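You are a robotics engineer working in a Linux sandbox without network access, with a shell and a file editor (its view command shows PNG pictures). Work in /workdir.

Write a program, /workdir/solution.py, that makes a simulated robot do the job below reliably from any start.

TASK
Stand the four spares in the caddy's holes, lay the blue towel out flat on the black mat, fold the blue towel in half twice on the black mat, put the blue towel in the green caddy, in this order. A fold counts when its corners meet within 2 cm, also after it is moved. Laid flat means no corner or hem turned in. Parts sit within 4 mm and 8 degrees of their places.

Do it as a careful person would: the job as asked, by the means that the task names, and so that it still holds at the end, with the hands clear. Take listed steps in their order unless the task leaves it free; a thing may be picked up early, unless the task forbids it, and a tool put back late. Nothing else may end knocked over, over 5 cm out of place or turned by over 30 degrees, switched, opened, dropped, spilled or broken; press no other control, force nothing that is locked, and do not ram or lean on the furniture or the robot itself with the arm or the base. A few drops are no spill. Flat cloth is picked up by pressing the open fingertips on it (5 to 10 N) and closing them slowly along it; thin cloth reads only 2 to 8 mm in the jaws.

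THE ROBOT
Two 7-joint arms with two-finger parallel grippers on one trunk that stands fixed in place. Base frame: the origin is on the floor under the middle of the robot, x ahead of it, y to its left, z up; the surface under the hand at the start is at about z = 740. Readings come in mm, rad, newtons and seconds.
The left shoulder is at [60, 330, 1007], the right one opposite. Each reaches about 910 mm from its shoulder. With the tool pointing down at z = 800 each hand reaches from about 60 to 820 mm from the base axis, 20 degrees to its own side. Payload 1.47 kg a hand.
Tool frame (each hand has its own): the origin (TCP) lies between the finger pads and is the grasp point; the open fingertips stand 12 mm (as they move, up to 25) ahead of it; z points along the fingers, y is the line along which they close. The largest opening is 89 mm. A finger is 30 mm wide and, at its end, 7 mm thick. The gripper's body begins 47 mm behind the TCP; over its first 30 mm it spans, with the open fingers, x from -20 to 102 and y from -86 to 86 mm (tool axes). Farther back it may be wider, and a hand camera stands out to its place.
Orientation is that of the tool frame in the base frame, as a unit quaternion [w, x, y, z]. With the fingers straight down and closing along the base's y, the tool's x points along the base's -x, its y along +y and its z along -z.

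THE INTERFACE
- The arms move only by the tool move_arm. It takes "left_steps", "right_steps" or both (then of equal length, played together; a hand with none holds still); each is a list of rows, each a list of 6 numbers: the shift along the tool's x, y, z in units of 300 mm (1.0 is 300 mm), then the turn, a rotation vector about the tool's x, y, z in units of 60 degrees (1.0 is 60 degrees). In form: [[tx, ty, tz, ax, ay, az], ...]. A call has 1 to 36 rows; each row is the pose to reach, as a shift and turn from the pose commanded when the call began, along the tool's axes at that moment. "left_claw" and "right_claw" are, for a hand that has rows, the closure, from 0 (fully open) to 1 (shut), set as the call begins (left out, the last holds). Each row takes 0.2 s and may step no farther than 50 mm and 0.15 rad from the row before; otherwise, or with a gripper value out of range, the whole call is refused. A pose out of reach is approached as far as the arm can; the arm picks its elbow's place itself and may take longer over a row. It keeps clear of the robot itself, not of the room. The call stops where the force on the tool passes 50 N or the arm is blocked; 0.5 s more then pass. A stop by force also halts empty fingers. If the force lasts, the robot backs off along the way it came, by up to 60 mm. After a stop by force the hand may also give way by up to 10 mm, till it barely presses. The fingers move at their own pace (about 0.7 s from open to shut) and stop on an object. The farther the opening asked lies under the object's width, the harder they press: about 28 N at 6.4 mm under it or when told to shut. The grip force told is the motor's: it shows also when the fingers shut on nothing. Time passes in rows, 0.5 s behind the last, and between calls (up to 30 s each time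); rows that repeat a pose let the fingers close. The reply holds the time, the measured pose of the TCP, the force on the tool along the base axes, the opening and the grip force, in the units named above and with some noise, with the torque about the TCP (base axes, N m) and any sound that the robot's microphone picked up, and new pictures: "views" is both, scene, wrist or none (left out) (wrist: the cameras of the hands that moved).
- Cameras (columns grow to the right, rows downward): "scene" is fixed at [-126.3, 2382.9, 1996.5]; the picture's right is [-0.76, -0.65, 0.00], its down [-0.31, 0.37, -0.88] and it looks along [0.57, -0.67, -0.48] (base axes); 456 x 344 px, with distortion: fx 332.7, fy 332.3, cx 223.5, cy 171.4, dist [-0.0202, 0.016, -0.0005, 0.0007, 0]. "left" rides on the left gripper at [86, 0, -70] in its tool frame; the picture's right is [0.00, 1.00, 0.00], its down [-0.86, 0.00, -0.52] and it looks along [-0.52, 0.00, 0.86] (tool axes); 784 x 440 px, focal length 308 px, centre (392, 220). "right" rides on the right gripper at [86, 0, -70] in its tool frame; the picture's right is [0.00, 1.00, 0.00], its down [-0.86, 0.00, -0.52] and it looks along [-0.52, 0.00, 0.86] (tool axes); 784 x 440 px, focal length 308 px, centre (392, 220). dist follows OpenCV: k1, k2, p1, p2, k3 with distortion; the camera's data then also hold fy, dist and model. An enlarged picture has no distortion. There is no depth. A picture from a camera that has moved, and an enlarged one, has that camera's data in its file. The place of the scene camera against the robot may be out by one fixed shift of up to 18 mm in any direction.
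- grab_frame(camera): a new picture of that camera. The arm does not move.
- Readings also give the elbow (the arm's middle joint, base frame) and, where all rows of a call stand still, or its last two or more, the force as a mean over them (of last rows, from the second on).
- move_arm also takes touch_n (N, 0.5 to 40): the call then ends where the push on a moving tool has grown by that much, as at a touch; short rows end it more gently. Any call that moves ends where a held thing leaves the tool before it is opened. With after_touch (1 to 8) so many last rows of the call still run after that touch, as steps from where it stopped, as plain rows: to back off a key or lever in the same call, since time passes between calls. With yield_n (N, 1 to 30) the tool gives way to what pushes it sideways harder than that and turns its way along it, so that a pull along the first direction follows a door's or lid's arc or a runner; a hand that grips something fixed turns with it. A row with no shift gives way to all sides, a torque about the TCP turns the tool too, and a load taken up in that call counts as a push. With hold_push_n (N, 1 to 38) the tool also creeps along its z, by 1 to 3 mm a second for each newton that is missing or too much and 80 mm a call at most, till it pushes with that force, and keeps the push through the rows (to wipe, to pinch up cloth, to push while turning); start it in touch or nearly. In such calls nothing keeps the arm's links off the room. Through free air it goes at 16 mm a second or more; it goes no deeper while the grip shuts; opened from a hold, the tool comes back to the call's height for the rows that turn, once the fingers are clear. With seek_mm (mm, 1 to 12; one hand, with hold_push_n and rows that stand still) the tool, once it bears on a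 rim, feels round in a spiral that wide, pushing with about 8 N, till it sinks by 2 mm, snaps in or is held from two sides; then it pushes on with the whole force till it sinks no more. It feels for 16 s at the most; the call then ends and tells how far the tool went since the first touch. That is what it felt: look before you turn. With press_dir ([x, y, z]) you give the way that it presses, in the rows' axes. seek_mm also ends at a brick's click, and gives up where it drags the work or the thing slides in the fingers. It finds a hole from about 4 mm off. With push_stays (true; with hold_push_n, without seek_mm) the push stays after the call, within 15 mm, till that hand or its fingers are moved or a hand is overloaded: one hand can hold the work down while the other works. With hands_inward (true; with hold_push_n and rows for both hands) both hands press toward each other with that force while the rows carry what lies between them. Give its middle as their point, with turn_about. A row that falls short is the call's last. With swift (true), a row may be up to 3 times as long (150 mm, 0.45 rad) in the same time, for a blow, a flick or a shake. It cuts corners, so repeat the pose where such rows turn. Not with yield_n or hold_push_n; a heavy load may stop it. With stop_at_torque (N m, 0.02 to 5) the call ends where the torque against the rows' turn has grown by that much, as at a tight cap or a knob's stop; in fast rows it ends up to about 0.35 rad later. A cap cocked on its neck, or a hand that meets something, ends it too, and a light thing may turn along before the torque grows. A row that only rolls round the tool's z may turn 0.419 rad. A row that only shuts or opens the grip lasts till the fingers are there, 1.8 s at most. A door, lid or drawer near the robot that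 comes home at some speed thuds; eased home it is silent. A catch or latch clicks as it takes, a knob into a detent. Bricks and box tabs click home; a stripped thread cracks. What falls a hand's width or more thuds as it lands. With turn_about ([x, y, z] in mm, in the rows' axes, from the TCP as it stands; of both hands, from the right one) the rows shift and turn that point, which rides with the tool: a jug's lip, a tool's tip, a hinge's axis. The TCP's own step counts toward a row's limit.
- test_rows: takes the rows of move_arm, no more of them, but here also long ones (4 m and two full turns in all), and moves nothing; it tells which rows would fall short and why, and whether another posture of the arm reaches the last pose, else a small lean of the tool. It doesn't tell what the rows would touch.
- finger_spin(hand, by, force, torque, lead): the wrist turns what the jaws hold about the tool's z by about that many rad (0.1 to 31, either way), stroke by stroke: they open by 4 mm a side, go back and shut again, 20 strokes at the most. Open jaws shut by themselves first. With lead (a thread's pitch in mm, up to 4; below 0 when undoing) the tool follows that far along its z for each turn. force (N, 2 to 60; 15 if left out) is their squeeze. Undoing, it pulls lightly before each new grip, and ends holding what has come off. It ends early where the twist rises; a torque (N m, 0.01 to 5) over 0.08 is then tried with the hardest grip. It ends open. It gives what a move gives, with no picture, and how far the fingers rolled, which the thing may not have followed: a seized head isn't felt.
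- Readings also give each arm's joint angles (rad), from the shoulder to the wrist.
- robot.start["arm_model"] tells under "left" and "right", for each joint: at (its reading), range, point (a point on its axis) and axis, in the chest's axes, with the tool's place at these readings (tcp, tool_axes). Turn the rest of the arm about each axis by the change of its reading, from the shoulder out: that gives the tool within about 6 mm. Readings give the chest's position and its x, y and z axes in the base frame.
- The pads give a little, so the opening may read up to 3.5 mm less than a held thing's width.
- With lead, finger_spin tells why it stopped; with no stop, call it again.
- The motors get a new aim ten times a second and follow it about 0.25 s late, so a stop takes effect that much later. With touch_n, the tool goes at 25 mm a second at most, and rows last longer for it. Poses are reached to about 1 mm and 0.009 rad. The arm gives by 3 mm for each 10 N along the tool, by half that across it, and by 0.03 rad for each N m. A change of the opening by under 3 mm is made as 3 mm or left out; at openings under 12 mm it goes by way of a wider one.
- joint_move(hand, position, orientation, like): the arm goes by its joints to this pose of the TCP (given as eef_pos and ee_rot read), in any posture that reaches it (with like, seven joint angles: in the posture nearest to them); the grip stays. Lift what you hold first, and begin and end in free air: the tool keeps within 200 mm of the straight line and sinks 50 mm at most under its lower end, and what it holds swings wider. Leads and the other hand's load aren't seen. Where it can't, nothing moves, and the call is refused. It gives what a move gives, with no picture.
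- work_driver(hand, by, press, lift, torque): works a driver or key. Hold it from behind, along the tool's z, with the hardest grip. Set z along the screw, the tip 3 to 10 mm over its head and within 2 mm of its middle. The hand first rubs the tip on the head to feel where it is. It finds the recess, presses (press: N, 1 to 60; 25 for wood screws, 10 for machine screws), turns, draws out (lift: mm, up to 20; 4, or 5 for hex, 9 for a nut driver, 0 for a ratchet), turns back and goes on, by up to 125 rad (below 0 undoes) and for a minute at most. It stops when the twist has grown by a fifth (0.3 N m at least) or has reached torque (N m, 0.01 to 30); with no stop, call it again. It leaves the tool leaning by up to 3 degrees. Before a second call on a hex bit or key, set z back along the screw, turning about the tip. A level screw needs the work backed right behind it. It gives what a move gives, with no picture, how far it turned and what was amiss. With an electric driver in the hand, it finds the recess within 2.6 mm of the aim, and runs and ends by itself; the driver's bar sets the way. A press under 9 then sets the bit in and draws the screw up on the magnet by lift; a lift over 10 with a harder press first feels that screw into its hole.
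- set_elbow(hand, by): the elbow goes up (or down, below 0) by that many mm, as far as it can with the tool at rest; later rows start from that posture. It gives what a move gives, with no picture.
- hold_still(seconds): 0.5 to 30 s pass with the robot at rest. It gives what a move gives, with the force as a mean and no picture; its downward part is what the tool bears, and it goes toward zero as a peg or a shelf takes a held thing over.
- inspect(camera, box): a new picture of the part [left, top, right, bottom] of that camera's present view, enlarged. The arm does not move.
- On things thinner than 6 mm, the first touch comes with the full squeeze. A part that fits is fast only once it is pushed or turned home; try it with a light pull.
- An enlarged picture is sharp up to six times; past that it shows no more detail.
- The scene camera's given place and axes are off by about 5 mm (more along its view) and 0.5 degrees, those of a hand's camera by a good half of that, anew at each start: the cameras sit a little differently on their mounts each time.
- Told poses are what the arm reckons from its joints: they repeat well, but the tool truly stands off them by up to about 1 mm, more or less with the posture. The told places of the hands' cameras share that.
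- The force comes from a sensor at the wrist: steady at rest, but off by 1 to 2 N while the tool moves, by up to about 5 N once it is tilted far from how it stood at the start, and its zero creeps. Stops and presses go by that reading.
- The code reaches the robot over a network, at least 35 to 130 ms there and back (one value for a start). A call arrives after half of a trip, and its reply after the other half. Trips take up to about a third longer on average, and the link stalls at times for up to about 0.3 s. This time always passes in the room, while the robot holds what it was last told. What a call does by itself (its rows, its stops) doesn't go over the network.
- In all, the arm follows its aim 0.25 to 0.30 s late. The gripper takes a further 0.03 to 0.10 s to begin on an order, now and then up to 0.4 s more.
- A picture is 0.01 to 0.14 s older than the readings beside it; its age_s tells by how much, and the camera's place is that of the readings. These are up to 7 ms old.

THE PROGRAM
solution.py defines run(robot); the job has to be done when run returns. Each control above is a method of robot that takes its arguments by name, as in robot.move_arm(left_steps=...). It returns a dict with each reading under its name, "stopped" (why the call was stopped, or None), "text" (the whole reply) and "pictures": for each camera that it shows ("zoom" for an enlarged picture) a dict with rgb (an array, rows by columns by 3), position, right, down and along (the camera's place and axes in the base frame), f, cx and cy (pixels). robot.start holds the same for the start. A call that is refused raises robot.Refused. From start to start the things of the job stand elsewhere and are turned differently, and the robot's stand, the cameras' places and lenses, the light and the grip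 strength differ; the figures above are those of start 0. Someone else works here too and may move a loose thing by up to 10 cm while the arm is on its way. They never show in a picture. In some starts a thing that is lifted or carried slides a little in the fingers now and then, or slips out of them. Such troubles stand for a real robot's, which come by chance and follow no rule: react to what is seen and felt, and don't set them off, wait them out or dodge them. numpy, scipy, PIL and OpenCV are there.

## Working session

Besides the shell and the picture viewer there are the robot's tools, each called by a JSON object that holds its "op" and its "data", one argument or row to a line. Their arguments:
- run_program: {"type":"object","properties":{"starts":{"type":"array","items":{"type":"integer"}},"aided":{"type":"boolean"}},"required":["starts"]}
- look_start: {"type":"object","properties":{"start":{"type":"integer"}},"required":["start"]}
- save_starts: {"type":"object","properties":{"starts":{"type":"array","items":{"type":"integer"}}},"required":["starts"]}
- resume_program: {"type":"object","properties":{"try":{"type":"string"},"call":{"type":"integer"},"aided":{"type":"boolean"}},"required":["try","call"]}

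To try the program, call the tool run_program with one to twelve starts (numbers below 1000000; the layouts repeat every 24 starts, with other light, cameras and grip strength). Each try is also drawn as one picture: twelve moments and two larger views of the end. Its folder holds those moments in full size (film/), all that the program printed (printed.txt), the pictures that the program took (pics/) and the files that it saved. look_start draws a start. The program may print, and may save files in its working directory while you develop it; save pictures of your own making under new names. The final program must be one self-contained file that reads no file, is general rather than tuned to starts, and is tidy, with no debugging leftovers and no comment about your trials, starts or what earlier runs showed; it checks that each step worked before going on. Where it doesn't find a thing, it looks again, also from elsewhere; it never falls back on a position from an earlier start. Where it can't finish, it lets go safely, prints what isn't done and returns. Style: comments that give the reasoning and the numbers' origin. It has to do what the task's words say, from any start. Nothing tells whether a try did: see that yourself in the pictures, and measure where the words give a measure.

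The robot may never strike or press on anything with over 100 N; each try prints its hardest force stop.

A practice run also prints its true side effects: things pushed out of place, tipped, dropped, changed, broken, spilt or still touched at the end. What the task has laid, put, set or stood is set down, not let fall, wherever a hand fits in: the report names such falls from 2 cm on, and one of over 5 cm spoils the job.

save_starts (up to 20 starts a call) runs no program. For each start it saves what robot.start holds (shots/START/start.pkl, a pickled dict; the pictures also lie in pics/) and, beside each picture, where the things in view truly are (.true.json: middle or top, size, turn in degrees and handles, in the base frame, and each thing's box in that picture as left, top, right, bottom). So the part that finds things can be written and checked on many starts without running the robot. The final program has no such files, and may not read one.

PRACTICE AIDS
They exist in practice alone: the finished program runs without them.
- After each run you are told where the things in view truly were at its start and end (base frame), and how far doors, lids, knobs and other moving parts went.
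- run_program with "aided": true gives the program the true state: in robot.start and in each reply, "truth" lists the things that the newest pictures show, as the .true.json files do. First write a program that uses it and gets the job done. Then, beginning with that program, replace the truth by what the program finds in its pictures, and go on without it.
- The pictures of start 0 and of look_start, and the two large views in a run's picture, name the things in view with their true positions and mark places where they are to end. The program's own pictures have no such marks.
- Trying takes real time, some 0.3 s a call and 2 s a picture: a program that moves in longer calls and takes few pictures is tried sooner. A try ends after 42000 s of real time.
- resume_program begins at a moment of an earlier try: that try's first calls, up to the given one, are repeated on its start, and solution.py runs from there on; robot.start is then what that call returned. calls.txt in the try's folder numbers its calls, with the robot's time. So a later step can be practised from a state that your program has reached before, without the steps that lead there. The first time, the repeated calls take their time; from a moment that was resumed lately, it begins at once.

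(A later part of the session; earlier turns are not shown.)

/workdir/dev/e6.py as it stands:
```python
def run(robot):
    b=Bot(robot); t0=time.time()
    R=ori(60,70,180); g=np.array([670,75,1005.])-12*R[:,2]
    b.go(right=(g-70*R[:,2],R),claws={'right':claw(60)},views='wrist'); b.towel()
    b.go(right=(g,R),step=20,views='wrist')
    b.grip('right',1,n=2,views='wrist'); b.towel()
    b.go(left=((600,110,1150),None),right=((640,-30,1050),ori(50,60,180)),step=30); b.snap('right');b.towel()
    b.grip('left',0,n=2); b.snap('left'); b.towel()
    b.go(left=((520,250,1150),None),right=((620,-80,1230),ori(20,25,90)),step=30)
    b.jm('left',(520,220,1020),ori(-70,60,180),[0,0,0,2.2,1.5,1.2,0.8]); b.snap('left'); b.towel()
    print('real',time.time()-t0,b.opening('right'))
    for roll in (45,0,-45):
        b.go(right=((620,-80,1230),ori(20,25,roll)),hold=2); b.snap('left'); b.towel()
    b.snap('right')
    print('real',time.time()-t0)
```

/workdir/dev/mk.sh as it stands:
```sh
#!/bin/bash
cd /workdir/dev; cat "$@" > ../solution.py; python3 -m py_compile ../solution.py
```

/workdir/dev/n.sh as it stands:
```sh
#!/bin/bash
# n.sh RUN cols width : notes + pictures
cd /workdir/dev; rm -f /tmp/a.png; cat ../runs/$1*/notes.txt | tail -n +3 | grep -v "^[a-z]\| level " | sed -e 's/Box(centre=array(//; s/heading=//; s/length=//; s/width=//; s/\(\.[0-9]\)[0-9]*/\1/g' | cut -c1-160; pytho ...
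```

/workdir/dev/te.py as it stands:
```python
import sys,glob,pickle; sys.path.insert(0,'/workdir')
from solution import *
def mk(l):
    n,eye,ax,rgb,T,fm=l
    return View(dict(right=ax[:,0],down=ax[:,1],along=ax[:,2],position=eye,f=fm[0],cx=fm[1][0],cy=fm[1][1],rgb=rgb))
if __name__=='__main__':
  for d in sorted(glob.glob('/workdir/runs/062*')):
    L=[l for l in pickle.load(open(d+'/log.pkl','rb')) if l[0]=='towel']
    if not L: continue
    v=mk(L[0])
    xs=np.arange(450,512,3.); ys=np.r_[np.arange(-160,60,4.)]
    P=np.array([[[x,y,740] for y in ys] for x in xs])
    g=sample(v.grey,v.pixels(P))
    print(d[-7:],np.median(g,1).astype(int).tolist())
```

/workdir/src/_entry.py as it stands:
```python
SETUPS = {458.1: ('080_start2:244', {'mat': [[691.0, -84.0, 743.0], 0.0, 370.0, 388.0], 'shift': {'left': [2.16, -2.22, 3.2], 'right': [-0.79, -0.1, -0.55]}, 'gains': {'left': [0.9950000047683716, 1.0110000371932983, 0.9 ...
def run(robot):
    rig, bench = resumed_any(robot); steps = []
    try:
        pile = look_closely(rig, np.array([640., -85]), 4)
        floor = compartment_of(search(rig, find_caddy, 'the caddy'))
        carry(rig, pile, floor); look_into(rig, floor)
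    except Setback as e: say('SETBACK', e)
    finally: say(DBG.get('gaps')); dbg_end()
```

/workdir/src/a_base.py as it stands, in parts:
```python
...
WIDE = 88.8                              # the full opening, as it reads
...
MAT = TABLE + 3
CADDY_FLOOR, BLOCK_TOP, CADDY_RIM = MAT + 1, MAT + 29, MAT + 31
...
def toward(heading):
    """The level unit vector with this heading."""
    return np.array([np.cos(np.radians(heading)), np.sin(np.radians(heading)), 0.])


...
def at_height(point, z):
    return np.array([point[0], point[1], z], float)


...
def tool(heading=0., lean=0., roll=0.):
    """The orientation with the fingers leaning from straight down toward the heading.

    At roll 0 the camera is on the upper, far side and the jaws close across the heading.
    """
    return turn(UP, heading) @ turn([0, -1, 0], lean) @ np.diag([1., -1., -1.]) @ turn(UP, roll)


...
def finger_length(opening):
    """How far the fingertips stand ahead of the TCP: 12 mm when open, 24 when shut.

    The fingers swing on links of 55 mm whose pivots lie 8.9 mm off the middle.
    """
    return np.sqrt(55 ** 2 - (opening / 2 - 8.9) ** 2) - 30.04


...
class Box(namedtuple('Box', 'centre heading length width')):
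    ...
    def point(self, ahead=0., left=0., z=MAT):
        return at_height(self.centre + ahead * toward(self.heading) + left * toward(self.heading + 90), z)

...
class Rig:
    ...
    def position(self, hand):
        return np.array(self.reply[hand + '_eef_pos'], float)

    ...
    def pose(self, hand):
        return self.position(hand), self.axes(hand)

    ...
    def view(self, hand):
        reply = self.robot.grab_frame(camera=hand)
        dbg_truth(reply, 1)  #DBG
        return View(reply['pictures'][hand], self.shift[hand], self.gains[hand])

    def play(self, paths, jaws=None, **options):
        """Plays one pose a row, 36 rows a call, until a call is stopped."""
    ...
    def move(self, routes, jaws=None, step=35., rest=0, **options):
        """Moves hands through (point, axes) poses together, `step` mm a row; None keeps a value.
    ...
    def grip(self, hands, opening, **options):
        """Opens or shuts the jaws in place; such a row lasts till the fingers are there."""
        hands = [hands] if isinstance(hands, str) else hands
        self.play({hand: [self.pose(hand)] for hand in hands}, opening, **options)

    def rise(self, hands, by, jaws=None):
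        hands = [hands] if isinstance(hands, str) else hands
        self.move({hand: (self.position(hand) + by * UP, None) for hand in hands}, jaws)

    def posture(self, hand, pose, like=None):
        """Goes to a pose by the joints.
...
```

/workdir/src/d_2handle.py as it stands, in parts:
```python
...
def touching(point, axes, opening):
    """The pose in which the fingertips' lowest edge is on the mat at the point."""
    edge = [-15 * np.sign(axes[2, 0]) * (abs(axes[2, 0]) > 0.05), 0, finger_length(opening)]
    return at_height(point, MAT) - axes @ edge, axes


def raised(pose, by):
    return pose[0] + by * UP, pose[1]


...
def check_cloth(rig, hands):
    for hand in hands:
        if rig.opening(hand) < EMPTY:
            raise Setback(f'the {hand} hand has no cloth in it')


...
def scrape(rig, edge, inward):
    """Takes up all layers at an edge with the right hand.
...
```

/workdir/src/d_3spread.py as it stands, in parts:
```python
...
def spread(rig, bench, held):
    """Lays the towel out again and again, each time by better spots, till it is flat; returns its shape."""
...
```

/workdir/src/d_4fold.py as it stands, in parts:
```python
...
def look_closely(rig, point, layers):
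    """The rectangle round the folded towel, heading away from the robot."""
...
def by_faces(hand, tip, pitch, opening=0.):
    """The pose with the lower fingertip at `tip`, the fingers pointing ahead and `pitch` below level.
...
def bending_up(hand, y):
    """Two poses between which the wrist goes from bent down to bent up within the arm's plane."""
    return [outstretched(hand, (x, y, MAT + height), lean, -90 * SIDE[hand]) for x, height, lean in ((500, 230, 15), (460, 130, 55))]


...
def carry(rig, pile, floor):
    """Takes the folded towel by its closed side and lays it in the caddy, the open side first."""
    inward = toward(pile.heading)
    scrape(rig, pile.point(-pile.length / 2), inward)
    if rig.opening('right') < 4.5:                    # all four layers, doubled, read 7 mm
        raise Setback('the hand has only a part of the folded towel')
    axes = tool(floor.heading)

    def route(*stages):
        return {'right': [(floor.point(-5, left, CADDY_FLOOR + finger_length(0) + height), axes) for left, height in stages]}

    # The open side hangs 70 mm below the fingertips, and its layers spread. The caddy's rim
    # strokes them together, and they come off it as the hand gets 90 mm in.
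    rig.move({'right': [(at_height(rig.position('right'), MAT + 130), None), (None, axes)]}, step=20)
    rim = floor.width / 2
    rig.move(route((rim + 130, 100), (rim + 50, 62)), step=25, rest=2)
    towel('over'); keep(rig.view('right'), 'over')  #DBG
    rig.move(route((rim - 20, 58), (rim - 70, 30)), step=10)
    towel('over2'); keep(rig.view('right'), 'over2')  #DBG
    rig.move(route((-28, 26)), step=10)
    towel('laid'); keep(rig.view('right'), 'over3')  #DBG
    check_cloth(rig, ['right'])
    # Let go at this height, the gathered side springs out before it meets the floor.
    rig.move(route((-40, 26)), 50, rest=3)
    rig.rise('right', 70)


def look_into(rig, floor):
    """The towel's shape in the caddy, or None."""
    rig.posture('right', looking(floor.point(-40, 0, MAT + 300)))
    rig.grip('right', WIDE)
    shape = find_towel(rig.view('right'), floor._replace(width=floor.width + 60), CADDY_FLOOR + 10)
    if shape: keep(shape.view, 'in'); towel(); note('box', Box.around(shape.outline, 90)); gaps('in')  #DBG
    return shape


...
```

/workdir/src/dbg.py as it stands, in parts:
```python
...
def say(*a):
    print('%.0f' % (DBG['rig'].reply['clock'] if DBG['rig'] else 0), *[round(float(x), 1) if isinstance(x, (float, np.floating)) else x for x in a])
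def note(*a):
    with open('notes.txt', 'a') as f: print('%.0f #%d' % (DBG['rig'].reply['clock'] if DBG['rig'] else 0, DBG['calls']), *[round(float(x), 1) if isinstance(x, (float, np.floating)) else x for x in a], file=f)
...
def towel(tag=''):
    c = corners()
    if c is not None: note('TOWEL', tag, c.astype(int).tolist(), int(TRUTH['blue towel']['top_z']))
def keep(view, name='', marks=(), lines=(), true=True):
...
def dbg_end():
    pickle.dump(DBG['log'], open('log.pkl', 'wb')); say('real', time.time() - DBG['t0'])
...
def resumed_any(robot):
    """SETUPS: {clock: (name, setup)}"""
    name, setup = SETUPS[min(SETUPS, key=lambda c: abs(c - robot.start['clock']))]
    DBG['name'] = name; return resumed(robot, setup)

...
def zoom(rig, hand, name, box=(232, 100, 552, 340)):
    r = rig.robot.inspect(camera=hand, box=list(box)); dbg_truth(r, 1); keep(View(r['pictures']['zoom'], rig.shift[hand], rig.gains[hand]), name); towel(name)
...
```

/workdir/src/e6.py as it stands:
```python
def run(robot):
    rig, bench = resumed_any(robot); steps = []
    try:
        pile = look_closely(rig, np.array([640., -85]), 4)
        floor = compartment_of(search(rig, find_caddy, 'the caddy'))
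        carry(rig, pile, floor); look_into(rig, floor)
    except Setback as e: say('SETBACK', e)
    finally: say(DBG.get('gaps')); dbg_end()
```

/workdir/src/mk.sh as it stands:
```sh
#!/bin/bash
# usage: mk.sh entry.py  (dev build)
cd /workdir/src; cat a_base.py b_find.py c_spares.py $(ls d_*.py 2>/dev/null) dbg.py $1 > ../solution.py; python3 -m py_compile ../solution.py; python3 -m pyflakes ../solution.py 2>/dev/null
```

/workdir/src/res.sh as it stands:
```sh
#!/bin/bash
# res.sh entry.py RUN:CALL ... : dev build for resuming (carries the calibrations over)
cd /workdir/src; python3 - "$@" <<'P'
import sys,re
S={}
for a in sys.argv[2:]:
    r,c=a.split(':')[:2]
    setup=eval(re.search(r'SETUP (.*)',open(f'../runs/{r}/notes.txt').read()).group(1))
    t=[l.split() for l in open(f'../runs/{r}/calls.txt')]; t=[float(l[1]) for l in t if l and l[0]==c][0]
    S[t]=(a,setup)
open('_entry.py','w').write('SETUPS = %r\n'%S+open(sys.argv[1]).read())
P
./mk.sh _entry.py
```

{"op": "resume_program", "data": {
  "try": "080_start2",
  "call": 244,
  "aided": true
}}

```text
start 2: the program ran to its end; ended at 512 s after 41 calls; force stops 0; side effects: none; picture: runs/081_start2/film.png
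truly, at the start (base frame, mm): grease pot middle [667.0, 8.0, 770.0], turned -114.0 degrees; oil phial middle [695.0, -90.0, 785.0], turned -99.0 degrees; plug carton middle [683.0, -198.0, 780.0], turned -113.0 degrees; tube spanner middle [627.0, -121.0, 778.0], turned -95.0 degrees; blue towel middle [727.0, 218.0, 759.0], its own corners [[699.0, 221.0, 741.0], [672.0, 152.0, 765.0], [665.0, 182.0, 772.0], [830.0, 277.0, 741.0]], 23% lying open; black mat top [690.0, -85.0, 743.0], turned -90.0 degrees; green caddy top [648.0, -405.0, 744.0], turned -90.0 degrees; green caddy middle [675.0, -405.0, 757.0], turned -90.0 degrees
truly, at the end (base frame, mm): grease pot middle [796.0, -341.0, 771.0], turned -124.0 degrees; oil phial middle [795.0, -391.0, 786.0], turned -109.0 degrees; plug carton middle [795.0, -434.0, 781.0], turned -90.0 degrees; tube spanner middle [796.0, -475.0, 779.0], turned -125.0 degrees; blue towel middle [642.0, -425.0, 753.0], its own corners [[556.0, -370.0, 747.0], [557.0, -369.0, 749.0], [555.0, -371.0, 754.0], [566.0, -371.0, 745.0]], 21% lying open; black mat top [690.0, -85.0, 743.0], turned -90.0 degrees; green caddy top [648.0, -405.0, 744.0], turned -90.0 degrees; green caddy middle [675.0, -405.0, 757.0], turned -90.0 degrees
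512 ['fold2 11/3', 'in 14/11']
512 real 348.5
```

```bash
cd /workdir/dev; ./n.sh 081_ 4 440; python3 cz.py 081_ "in|over" 4 440 100
```

```text
461 #4 box [641., -85., 743.]), -1.1, 127.8, 183.6) 95.7
461 #4 GAP fold2 11.1 3.6 [[1, 1, -1], [0, 0, 0], [0, -1, 5], [-1, 0, -5]]
492 #28 pinch [6.8]
492 #28 TOWEL pinched [[705, 0, 748], [706, -1, 749], [707, -3, 754], [703, -2, 744]] 793
499 #30 TOWEL over [[569, -220, 744], [571, -215, 745], [569, -208, 752], [574, -240, 745]] 843
502 #32 TOWEL over2 [[556, -321, 747], [557, -319, 748], [556, -320, 751], [565, -322, 745]] 810
502 #33 swing 30 -370.1 [ 641.6 -379.4  797.9] [ 642.3 -430.7  794.2]
506 #35 TOWEL laid [[557, -370, 747], [559, -368, 748], [557, -369, 752], [566, -371, 745]] 806
512 #41 TOWEL  [[556, -370, 747], [557, -369, 749], [555, -371, 754], [566, -371, 745]] 784
512 #41 box [ 641.8, -430.4,  743. ]), 91.0, 124.3, 174.8)
512 #41 GAP in 14.2 11.0 [[-2, 0, -1], [-1, 1, 0], [-3, 0, 5], [7, 0, -3]]
4
4
```

View /tmp/a.png

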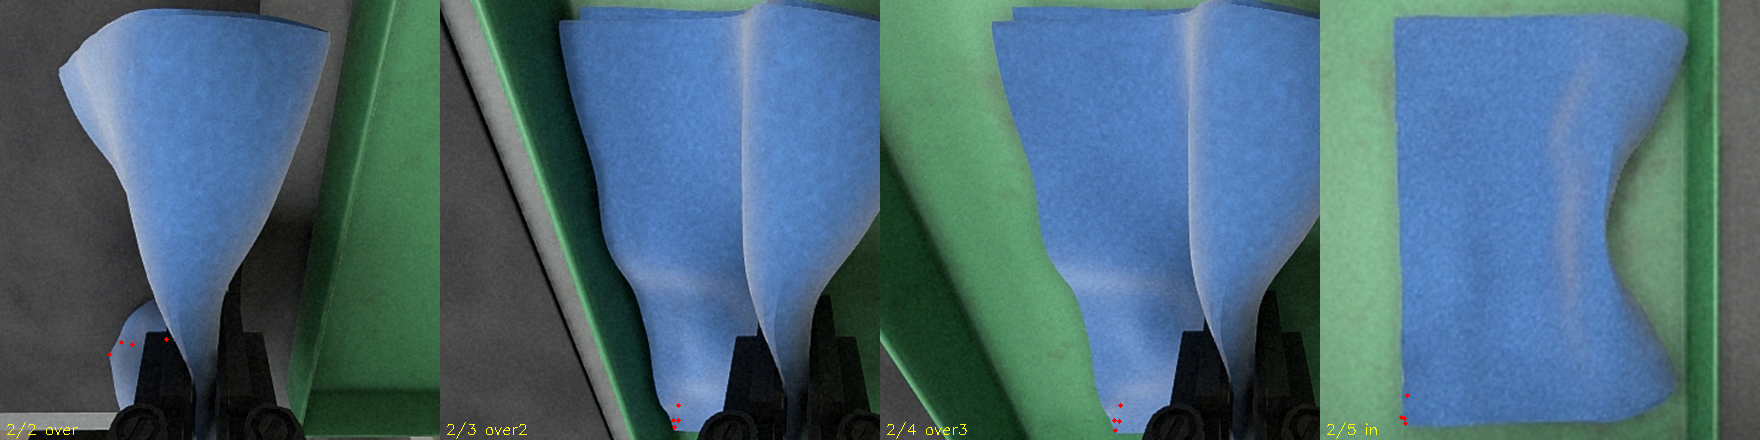

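```bash
cd /workdir/src; python3 - <<'P'
s=open('d_4fold.py').read()
old=s[s.index("    rig.move(route((rim - 20, 58)"):s.index("def look_into")]
new='''    rig.move(route((rim - 15, 58), (rim - 60, 30), (5, 14)), step=10)
    towel('laid'); keep(rig.view('right'), 'over3')  #DBG
    check_cloth(rig, ['right'])
    # Going on with the jaws ajar, the inner finger rolls the gathered side out.
    rig.grip('right', 30)
    towel('open'); keep(rig.view('right'), 'over4')  #DBG
    rig.move(route((-30, 13)), step=10)
    towel('swept'); keep(rig.view('right'), 'over5')  #DBG
    rig.move(route((-58, 13)), step=10)
    towel('swept'); keep(rig.view('right'), 'over5')  #DBG
    rig.rise('right', 70)


'''
s=s.replace(old,new)
open('d_4fold.py','w').write(s)
P
./res.sh e6.py 080_start2:244
```

```text
(no output)
```

{"op": "resume_program", "data": {
  "try": "080_start2",
  "call": 244,
  "aided": true
}}

```text
start 2: the program ran to its end; ended at 520 s after 42 calls; force stops 0; side effects: none; picture: runs/082_start2/film.png
truly, at the start (base frame, mm): grease pot middle [667.0, 8.0, 770.0], turned -114.0 degrees; oil phial middle [695.0, -90.0, 785.0], turned -99.0 degrees; plug carton middle [683.0, -198.0, 780.0], turned -113.0 degrees; tube spanner middle [627.0, -121.0, 778.0], turned -95.0 degrees; blue towel middle [727.0, 218.0, 759.0], its own corners [[699.0, 221.0, 741.0], [672.0, 152.0, 765.0], [665.0, 182.0, 772.0], [830.0, 277.0, 741.0]], 23% lying open; black mat top [690.0, -85.0, 743.0], turned -90.0 degrees; green caddy top [648.0, -405.0, 744.0], turned -90.0 degrees; green caddy middle [675.0, -405.0, 757.0], turned -90.0 degrees
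truly, at the end (base frame, mm): grease pot middle [796.0, -341.0, 771.0], turned -124.0 degrees; oil phial middle [795.0, -391.0, 786.0], turned -109.0 degrees; plug carton middle [795.0, -434.0, 781.0], turned -90.0 degrees; tube spanner middle [796.0, -475.0, 779.0], turned -125.0 degrees; blue towel middle [642.0, -409.0, 753.0], its own corners [[556.0, -360.0, 747.0], [556.0, -360.0, 749.0], [552.0, -372.0, 751.0], [569.0, -343.0, 745.0]], 23% lying open; black mat top [690.0, -85.0, 743.0], turned -90.0 degrees; green caddy top [648.0, -405.0, 744.0], turned -90.0 degrees; green caddy middle [675.0, -405.0, 757.0], turned -90.0 degrees
520 ['fold2 11/3', 'in 34/33']
520 real 269.8
```

```bash
cd /workdir/dev; ./n.sh 082_ 4 440; python3 cz.py 082_ "in|over" 3 440 100
```

```text
461 #4 box [640.7, -84.8, 743. ]), -1.1, 127.8, 183.5) 95.6
461 #4 GAP fold2 11.1 3.6 [[1, 1, -1], [0, 0, 0], [0, -1, 5], [-1, 0, -5]]
499 #26 pinch [6.4]
499 #26 TOWEL pinched [[700, 1, 747], [701, 0, 748], [704, -1, 753], [698, -2, 744]] 791
506 #28 TOWEL over [[561, -233, 744], [560, -231, 744], [556, -231, 747], [582, -254, 744]] 841
510 #30 TOWEL laid [[558, -334, 747], [559, -332, 749], [557, -332, 753], [571, -329, 745]] 793
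511 #32 TOWEL open [[557, -334, 748], [558, -332, 749], [555, -334, 754], [571, -329, 745]] 791
511 #33 swing 30 -376.0 [ 642.4 -397.9  782. ] [ 642.4 -432.7  781.2]
514 #35 TOWEL swept [[559, -344, 748], [560, -342, 750], [558, -345, 754], [571, -330, 745]] 781
516 #37 TOWEL swept [[557, -361, 747], [556, -361, 749], [554, -373, 751], [569, -343, 745]] 770
520 #42 TOWEL  [[556, -360, 747], [556, -360, 749], [552, -372, 751], [569, -343, 745]] 773
520 #42 box [ 642.7, -403.8,  743. ]), 90.3, 120.3, 180.3)
520 #42 GAP in 34.1 33.6 [[-2, -1, -1], [-2, -1, 1], [-6, -13, 3], [10, 15, -3]]
8
6
```

View /tmp/a.png

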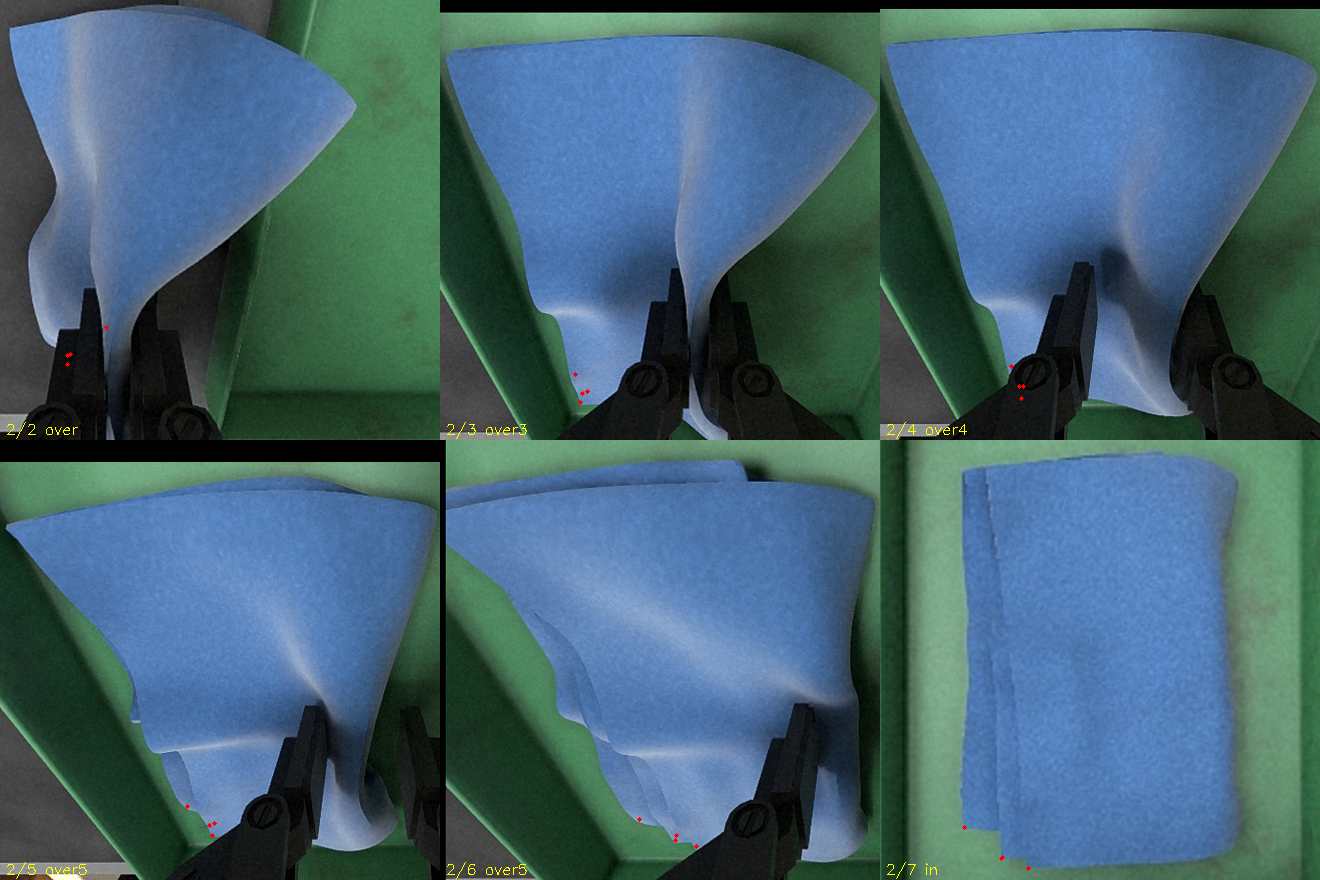

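```bash
cd /workdir/src; python3 - <<'P'
s=open('d_4fold.py').read()
old=s[s.index("    def route(*stages):\n        return {'right': [(floor"):s.index("def look_into")]
new='''    def route(*stages):
        return {'right': [(floor.point(ahead, left, CADDY_FLOOR + finger_length(0) + height), axes)
                          for ahead, left, height in stages]}

    # The open side hangs 70 mm below the fingertips, and its layers spread. Trailed on a slant away
    # from the corners, over the mat and the caddy's rim, they are pulled straight again.
    rig.move({'right': [(at_height(rig.position('right'), MAT + 100), None), (None, axes)]}, step=20)
    rim = floor.width / 2
    rig.move(route((-75, rim + 190, 80), (-55, rim + 150, 45)), step=15, rest=1)
    towel('down'); keep(rig.view('right'), 'over')  #DBG
    rig.move(route((-30, rim + 75, 40), (-25, rim + 45, 58)), step=10, rest=1)
    towel('over'); keep(rig.view('right'), 'over')  #DBG
    rig.move(route((-22, rim - 15, 58), (-12, rim - 60, 30), (8, -2, 24)), step=10)
    towel('laid'); keep(rig.view('right'), 'over3')  #DBG
    check_cloth(rig, ['right'])
    rig.move(route((8, -14, 24)), 50, rest=3)
    rig.rise('right', 70)


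'''
s=s.replace(old,new)
open('d_4fold.py','w').write(s)
P
./res.sh e6.py 080_start2:244
```

```text
(no output)
```

{"op": "resume_program", "data": {
  "try": "080_start2",
  "call": 244,
  "aided": true
}}

```text
start 2: the program ran to its end; ended at 516 s after 39 calls; force stops 0; side effects: none; picture: runs/083_start2/film.png
truly, at the start (base frame, mm): grease pot middle [667.0, 8.0, 770.0], turned -114.0 degrees; oil phial middle [695.0, -90.0, 785.0], turned -99.0 degrees; plug carton middle [683.0, -198.0, 780.0], turned -113.0 degrees; tube spanner middle [627.0, -121.0, 778.0], turned -95.0 degrees; blue towel middle [727.0, 218.0, 759.0], its own corners [[699.0, 221.0, 741.0], [672.0, 152.0, 765.0], [665.0, 182.0, 772.0], [830.0, 277.0, 741.0]], 23% lying open; black mat top [690.0, -85.0, 743.0], turned -90.0 degrees; green caddy top [648.0, -405.0, 744.0], turned -90.0 degrees; green caddy middle [675.0, -405.0, 757.0], turned -90.0 degrees
truly, at the end (base frame, mm): grease pot middle [796.0, -341.0, 771.0], turned -124.0 degrees; oil phial middle [795.0, -391.0, 786.0], turned -109.0 degrees; plug carton middle [795.0, -434.0, 781.0], turned -90.0 degrees; tube spanner middle [796.0, -475.0, 779.0], turned -125.0 degrees; blue towel middle [656.0, -398.0, 754.0], its own corners [[565.0, -352.0, 747.0], [565.0, -351.0, 749.0], [563.0, -355.0, 753.0], [576.0, -346.0, 745.0]], 21% lying open; black mat top [690.0, -85.0, 743.0], turned -90.0 degrees; green caddy top [648.0, -405.0, 744.0], turned -90.0 degrees; green caddy middle [675.0, -405.0, 757.0], turned -90.0 degrees
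516 ['fold2 11/3', 'in 17/15']
516 real 267.6
```

```bash
cd /workdir/dev; ./n.sh 083_ 4 440; grep level ../runs/083*/notes.txt; python3 cz.py 083_ "in|over" 4 440 100
```

```text
461 #4 box [641., -85., 743.]), -1.1, 127.8, 183.5) 95.6
461 #4 GAP fold2 11.1 3.6 [[1, 1, -1], [0, 0, 0], [0, -1, 5], [-1, 0, -5]]
495 #26 pinch [6.4]
495 #26 TOWEL pinched [[702, 1, 747], [702, 0, 749], [705, -1, 754], [699, -2, 744]] 791
501 #28 TOWEL down [[515, -102, 747], [514, -101, 749], [506, -104, 754], [526, -114, 744]] 825
505 #30 TOWEL over [[542, -226, 744], [542, -225, 745], [535, -226, 750], [555, -225, 744]] 838
509 #32 TOWEL laid [[565, -352, 747], [566, -350, 748], [564, -349, 752], [575, -346, 745]] 804
509 #33 swing 30 -378.8 [ 655.6 -405.   792.3] [ 655.9 -416.8  792.2]
516 #39 TOWEL  [[565, -352, 747], [565, -351, 749], [563, -355, 753], [576, -346, 745]] 793
516 #39 box [ 653.1, -404.9,  743. ]), 92.5, 123.0, 176.0)
516 #39 GAP in 17.7 15.8 [[-2, -1, -1], [-2, 0, 0], [-4, -4, 4], [8, 5, -3]]
4
472 #11 level 68 r-0.9 r-0.6 -2.8 [603.7 -84.4 763.7]
474 #13 level 58 r-0.5 -3.1 [609.  -83.6 766.2]
477 #15 level 48 r-0.2 -3.4 [614.4 -83.2 767.6]
482 #19 level 38 r0.9 r-0.6 r-0.0 -4.2 [619.8 -83.5 768.9]
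484 #21 level 28 r0.2 -4.4 [624.9 -83.4 769.8]
487 #23 level 18 r0.9 -4.3 [629.9 -83.8 770.3]
4
```

View /tmp/a.png

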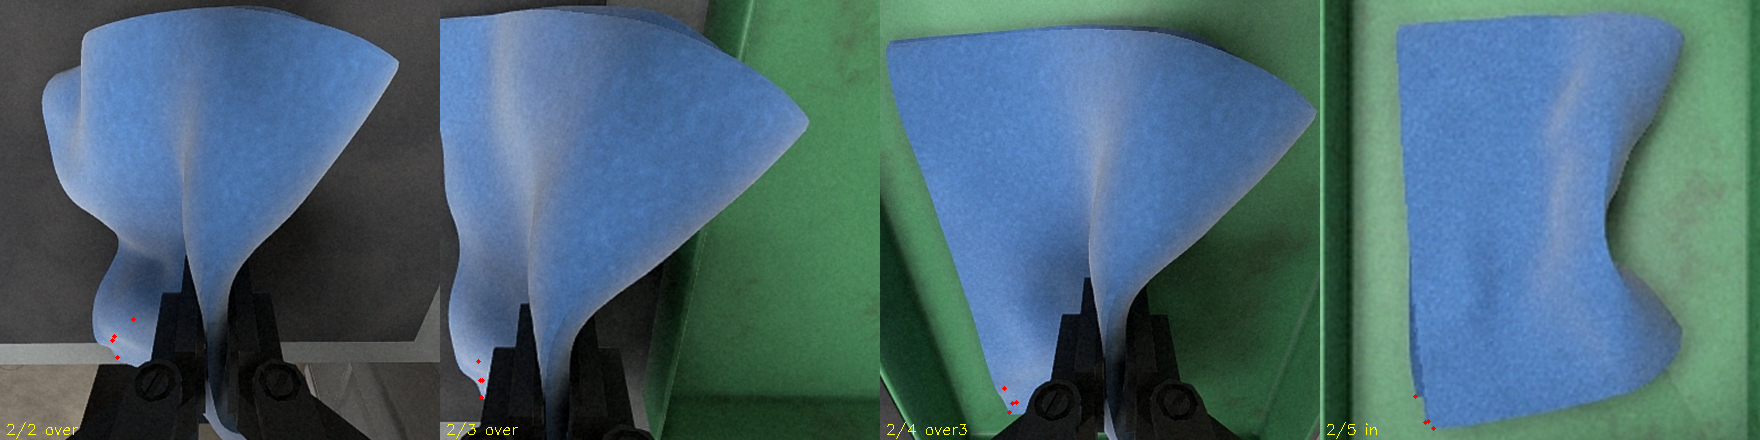

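```bash
cd /workdir/src; cat > e7.py <<'P'
def spat(tip, pitch, opening):
    axes = tool(0, 90 - pitch, 90)
    return np.array(tip, float) - axes @ [0, opening / 2, finger_length(opening)], axes
def run(robot):
    rig, bench = resumed_any(robot)
    try:
        for pitch, mode in ((38, 'slow'), (38, 'swift'), (50, 'slow')):
            pile = look_closely(rig, np.array([640., -85]), 4)
            e = pile.point(-pile.length / 2)
            rig.posture('right', bending_up('right', e[1])[0])
            rig.move({'right': bending_up('right', e[1]) + [spat(e + [-15, 0, 30], pitch, 75), spat(e + [-15, 0, 12], pitch, 75)]}, 75, rest=2)
            rig.move({'right': spat(e + [-15, 0, -3], pitch, 75)}, step=2, touch_n=1.5)
            tip = rig.position('right') + rig.axes('right') @ [0, 37.5, finger_length(75)]
            note('touch', tip, rig.stopped); zoom(rig, 'right', 'before', (192, 90, 592, 390))
            p, R = rig.pose('right')
            if mode == 'slow':
                for d in (25, 40):
                    rig.move({'right': (p + [d, 0, 0.3], R)}, step=5, rest=1); zoom(rig, 'right', 'in', (192, 90, 592, 390)); note('F', rig.reply['right_ft_force'])
            else:
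                rig.play({'right': [(p + [-25, 0, 0.5], R)] * 3 + [(p + [42, 0, 0.5], R)] * 3}, swift=True); zoom(rig, 'right', 'in', (192, 90, 592, 390))
            tip = rig.position('right') + rig.axes('right') @ [0, 37.5, finger_length(75)]
            rig.move({'right': [spat(tip + [-40, 0, 1], pitch, 75), *bending_up('right', e[1])[::-1]]}, step=25)
    except Setback as e: say('SETBACK', e)
    finally: say(DBG.get('gaps')); dbg_end()
P
./res.sh e7.py 080_start2:244
```

```text
(no output)
```

{"op": "resume_program", "data": {
  "try": "080_start2",
  "call": 244,
  "aided": true
}}

```text
start 2: the program ran to its end; ended at 511 s after 37 calls; force stops 0; side effects: none; picture: runs/084_start2/film.png
truly, at the start (base frame, mm): grease pot middle [667.0, 8.0, 770.0], turned -114.0 degrees; oil phial middle [695.0, -90.0, 785.0], turned -99.0 degrees; plug carton middle [683.0, -198.0, 780.0], turned -113.0 degrees; tube spanner middle [627.0, -121.0, 778.0], turned -95.0 degrees; blue towel middle [727.0, 218.0, 759.0], its own corners [[699.0, 221.0, 741.0], [672.0, 152.0, 765.0], [665.0, 182.0, 772.0], [830.0, 277.0, 741.0]], 23% lying open; black mat top [690.0, -85.0, 743.0], turned -90.0 degrees; green caddy top [648.0, -405.0, 744.0], turned -90.0 degrees; green caddy middle [675.0, -405.0, 757.0], turned -90.0 degrees
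truly, at the end (base frame, mm): grease pot middle [796.0, -341.0, 771.0], turned -124.0 degrees; oil phial middle [795.0, -391.0, 786.0], turned -109.0 degrees; blue towel middle [645.0, -83.0, 749.0], its own corners [[706.0, 1.0, 748.0], [705.0, 0.0, 750.0], [705.0, -1.0, 755.0], [703.0, -1.0, 744.0]], 25% lying open; black mat top [690.0, -85.0, 743.0], turned -90.0 degrees; green caddy middle [675.0, -405.0, 757.0], turned -90.0 degrees
511 ['fold2 11/3', 'fold2 11/3', 'fold2 11/3']
511 real 46.1
```

```bash
cd /workdir/dev; ./n.sh 084_ 4 440; python3 tc.py 084_ "before|in" 3 520
```

```text
461 #4 box [640.7, -84.8, 743. ]), -1.1, 127.8, 183.5) 95.6
461 #4 GAP fold2 11.1 3.6 [[1, 1, -1], [0, 0, 0], [0, -1, 5], [-1, 0, -5]]
468 #7 touch [562.  -83.  749.2] stopped in row 5 (right hand): the force on the tool changed by as much as was asked; the commanded pose now lies on the row's 
468 #8 TOWEL before [[706, 1, 748], [704, 0, 750], [704, -2, 755], [703, -1, 744]] 763
470 #10 TOWEL in [[706, 1, 748], [704, 0, 750], [705, -2, 755], [703, -1, 744]] 767
470 #10 F [-1.3, 1.7, 0.0]
472 #12 TOWEL in [[706, 1, 748], [705, 0, 750], [705, -2, 755], [703, -1, 744]] 775
472 #12 F [-1.3, 1.3, 0.0]
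479 #17 TOWEL  [[706, 1, 748], [704, 0, 750], [705, -2, 755], [703, -1, 744]] 767
479 #17 box [642.2, -85. , 743. ]), -1.6, 126.7, 181.7) 93.7
479 #17 GAP fold2 11.2 3.6 [[1, 1, -1], [0, 0, 0], [0, -1, 5], [-1, 0, -5]]
486 #20 touch [563.7 -83.  749.5] stopped in row 5 (right hand): the force on the tool changed by as much as was asked; the commanded pose now lies on the row's
486 #21 TOWEL before [[706, 1, 748], [704, 0, 750], [705, -2, 755], [703, -1, 744]] 767
488 #23 TOWEL in [[706, 1, 748], [705, 0, 750], [705, -1, 755], [703, -1, 744]] 777
495 #26 POSTURE right [562.3 -85.  938.7] [0.4, 0.0, 0.0, 2.2, -0.6, 0.4, 0.9] [0.3, 0.0, 0.1, 2.2, -0.6, 0.4, 1.0] [128.1, -298.0, 1295.0]
496 #28 TOWEL  [[706, 1, 748], [705, 0, 750], [705, -1, 755], [703, -1, 744]] 773
496 #28 box [641.9, -85.2, 743. ]), -1.2, 126.2, 180.0) 91.4
496 #28 GAP fold2 11.2 3.6 [[1, 1, -1], [0, 0, 0], [0, 0, 5], [-1, 0, -5]]
497 #29 POSTURE right [500.  -83.8 973. ] [0.5, -0.0, 0.0, 2.1, 0.0, 0.7, 1.5] [0.3, -0.0, 0.1, 2.1, 0.0, 0.7, 1.5] [87.9, -310.0, 1302.9]
503 #31 touch [563.4 -83.3 746.9] stopped in row 6 (right hand): the force on the tool changed by as much as was asked; the commanded pose now lies on the row's
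503 #32 TOWEL before [[706, 1, 748], [705, 0, 750], [705, -1, 755], [703, -1, 744]] 773
505 #34 TOWEL in [[706, 1, 748], [705, 0, 750], [705, -1, 755], [703, -1, 744]] 773
505 #34 F [-0.9, 1.0, -0.2]
507 #36 TOWEL in [[706, 1, 748], [705, 0, 750], [705, -2, 755], [703, -1, 744]] 776
507 #36 F [-0.7, 1.3, 0.3]
12
9
```

View /tmp/a.png

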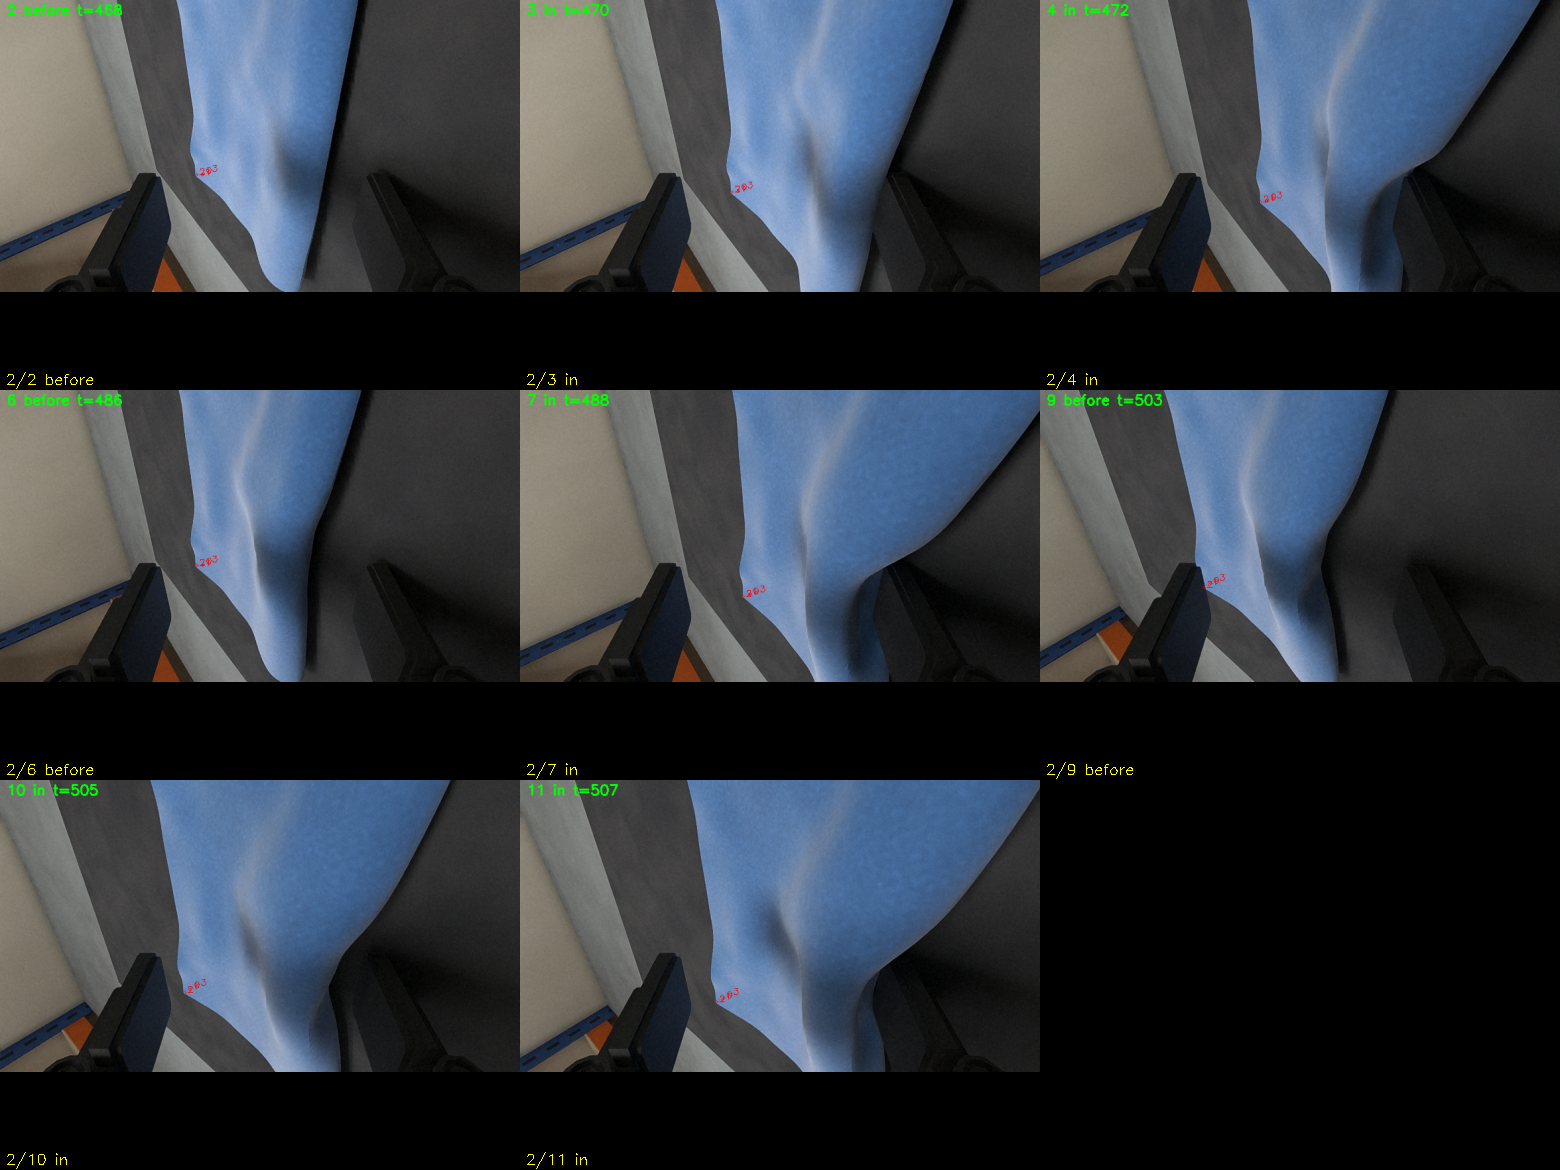

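```bash
cd /workdir/src; cat > e7.py <<'P'
def run(robot):
    rig, bench = resumed_any(robot)
    try:
        for force, inset, way in ((5, 20, (-30, 0)), (2, 8, (-30, 0)), (5, 6, (0, -30))):
            pile = look_closely(rig, np.array([640., -85]), 4)
            e = pile.point(-pile.length / 2 + inset + 15)
            pose = touching(e, tool(0), 88)
            rig.posture('right', raised(pose, 110))
            rig.move({'right': raised(pose, 35)}, WIDE, rest=2)
            rig.move({'right': raised(pose, 2)}, step=5, touch_n=force - .5)
            push = dict(hold_push_n=force)
            rig.play({'right': [rig.pose('right')] * 2}, **push); towel('pressed')
            rig.move({'right': (rig.position('right') + [*way, 0], None)}, step=8, rest=1, **push); towel('dragged'); note('F', rig.reply['right_ft_force'], rig.position('right'))
            rig.rise('right', 70)
        look_closely(rig, np.array([640., -85]), 4)
    except Setback as e: say('SETBACK', e)
    finally: say(DBG.get('gaps')); dbg_end()
P
./res.sh e7.py 080_start2:244
```

```text
(no output)
```

{"op": "resume_program", "data": {
  "try": "080_start2",
  "call": 244,
  "aided": true
}}

```text
start 2: the program ran to its end; ended at 501 s after 34 calls; force stops 0; side effects: none; picture: runs/085_start2/film.png
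truly, at the start (base frame, mm): grease pot middle [667.0, 8.0, 770.0], turned -114.0 degrees; oil phial middle [695.0, -90.0, 785.0], turned -99.0 degrees; plug carton middle [683.0, -198.0, 780.0], turned -113.0 degrees; tube spanner middle [627.0, -121.0, 778.0], turned -95.0 degrees; blue towel middle [727.0, 218.0, 759.0], its own corners [[699.0, 221.0, 741.0], [672.0, 152.0, 765.0], [665.0, 182.0, 772.0], [830.0, 277.0, 741.0]], 23% lying open; black mat top [690.0, -85.0, 743.0], turned -90.0 degrees; green caddy top [648.0, -405.0, 744.0], turned -90.0 degrees; green caddy middle [675.0, -405.0, 757.0], turned -90.0 degrees
truly, at the end (base frame, mm): grease pot middle [796.0, -341.0, 771.0], turned -124.0 degrees; oil phial middle [795.0, -391.0, 786.0], turned -109.0 degrees; plug carton middle [795.0, -434.0, 781.0], turned -90.0 degrees; blue towel middle [631.0, -91.0, 747.0], its own corners [[695.0, 1.0, 749.0], [696.0, -17.0, 751.0], [669.0, -12.0, 751.0], [696.0, 1.0, 744.0]], 28% lying open; black mat top [690.0, -85.0, 743.0], turned -90.0 degrees; green caddy top [648.0, -405.0, 744.0], turned -90.0 degrees; green caddy middle [675.0, -405.0, 757.0], turned -90.0 degrees
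501 ['fold2 11/3', 'fold2 26/26', 'fold2 31/31', 'fold2 30/29']
501 real 65.3
```

```bash
cd /workdir/dev; ./n.sh 085_ 4 440; python3 cz.py 085_ "close" 4 440 100
```

```text
461 #4 box [641., -85., 743.]), -1.1, 127.8, 183.5) 95.6
461 #4 GAP fold2 11.1 3.6 [[1, 1, -1], [0, 0, 0], [0, -1, 5], [-1, 0, -5]]
468 #8 TOWEL pressed [[706, 1, 748], [704, 0, 750], [704, -1, 755], [703, -1, 744]] 760
470 #9 TOWEL dragged [[702, 2, 748], [698, -3, 750], [676, 1, 751], [701, -1, 744]] 771
470 #9 F [2.8, 0.8, 4.0] [584.6 -84.  758.3]
474 #14 TOWEL  [[702, 2, 748], [699, -3, 750], [676, 1, 751], [701, -1, 744]] 766
474 #14 box [632.6, -85.8, 743. ]), 0.9, 140.6, 181.9) 94.4
474 #14 GAP fold2 26.2 26.0 [[7, 2, 0], [4, -2, 1], [-18, 1, 2], [6, 0, -4]]
481 #18 TOWEL pressed [[702, 2, 748], [699, -3, 749], [676, 1, 751], [701, -1, 744]] 766
483 #19 TOWEL dragged [[700, 2, 749], [699, -8, 752], [670, -2, 751], [700, -1, 744]] 783
483 #19 F [1.4, 1.1, 0.3] [555.5 -85.7 757.5]
488 #24 TOWEL  [[700, 2, 749], [699, -7, 752], [670, -1, 750], [701, -1, 744]] 767
488 #24 box [631.7, -86.6, 743. ]), 0.6, 141.2, 183.5) 94.2
488 #24 GAP fold2 31.6 31.0 [[7, 3, 0], [6, -5, 3], [-22, 0, 1], [8, 0, -4]]
494 #28 TOWEL pressed [[700, 2, 749], [699, -7, 751], [671, 0, 750], [701, -1, 744]] 766
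496 #29 TOWEL dragged [[697, 1, 749], [697, -16, 752], [663, -13, 751], [698, 0, 744]] 774
496 #29 F [1.1, 3.7, 4.7] [ 583.  -113.7  758.2]
501 #34 TOWEL  [[695, 1, 749], [696, -17, 751], [669, -12, 751], [696, 1, 744]] 762
501 #34 box [632.4, -97.2, 743. ]), 2.8, 138.4, 191.6) 91.5
501 #34 GAP fold2 30.8 30.0 [[6, 7, 0], [7, -10, 2], [-20, -5, 2], [7, 7, -4]]
4
4
```

View /tmp/a.png

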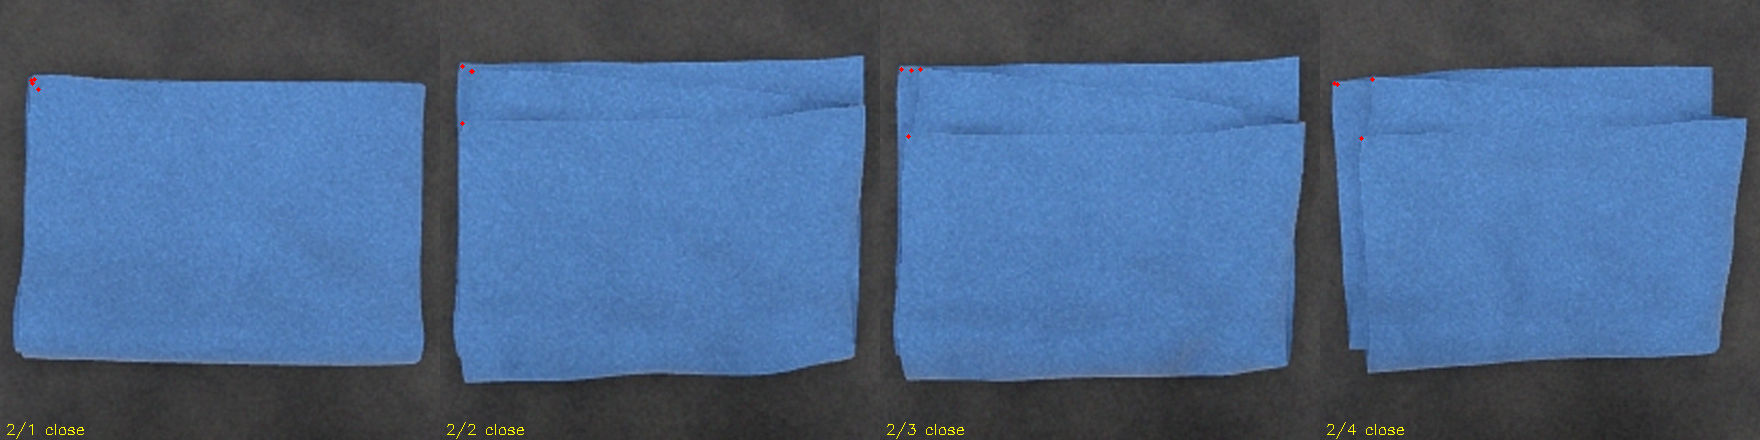

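```bash
cd /workdir/src; cat > e7.py <<'P'
def run(robot):
    rig, bench = resumed_any(robot)
    try:
        pile = look_closely(rig, np.array([640., -85]), 4)
        inward = toward(pile.heading)
        scrape(rig, pile.point(-pile.length / 2), inward)
        rig.rise('right', 10); zoom(rig, 'right', 'held', (192, 90, 592, 390))
        p, R = rig.pose('right'); note(p)
        rig.move({'right': (p - 12 * inward, R)}, 50, rest=4); zoom(rig, 'right', 'open', (192, 90, 592, 390))
        rig.rise('right', 70); zoom(rig, 'right', 'up', (192, 40, 592, 340))
        rig.posture('right', bending_up('right', -85)[0])
        rig.move({'right': bending_up('right', -85) + [by_faces('right', (510, -85, MAT + 15), 38, 85)]}, 85, rest=2); zoom(rig, 'right', 'side', (192, 90, 592, 390))
        rig.move({'right': bending_up('right', -85)[::-1]})
        rig.posture('left', (np.array([600, 120, MAT + 150.]), tool(-90, 30)))
        rig.move({'left': (np.array([600, 110, MAT + 45.]), tool(-90, 70))}, WIDE, rest=2); zoom(rig, 'left', 'side', (242, 0, 542, 225))
        rig.move({'left': (np.array([600, 120, MAT + 150.]), tool(-90, 30))})
        look_closely(rig, np.array([640., -85]), 4)
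    except Setback as e: say('SETBACK', e)
    finally: say(DBG.get('gaps')); dbg_end()
P
./res.sh e7.py 080_start2:244
```

```text
(no output)
```

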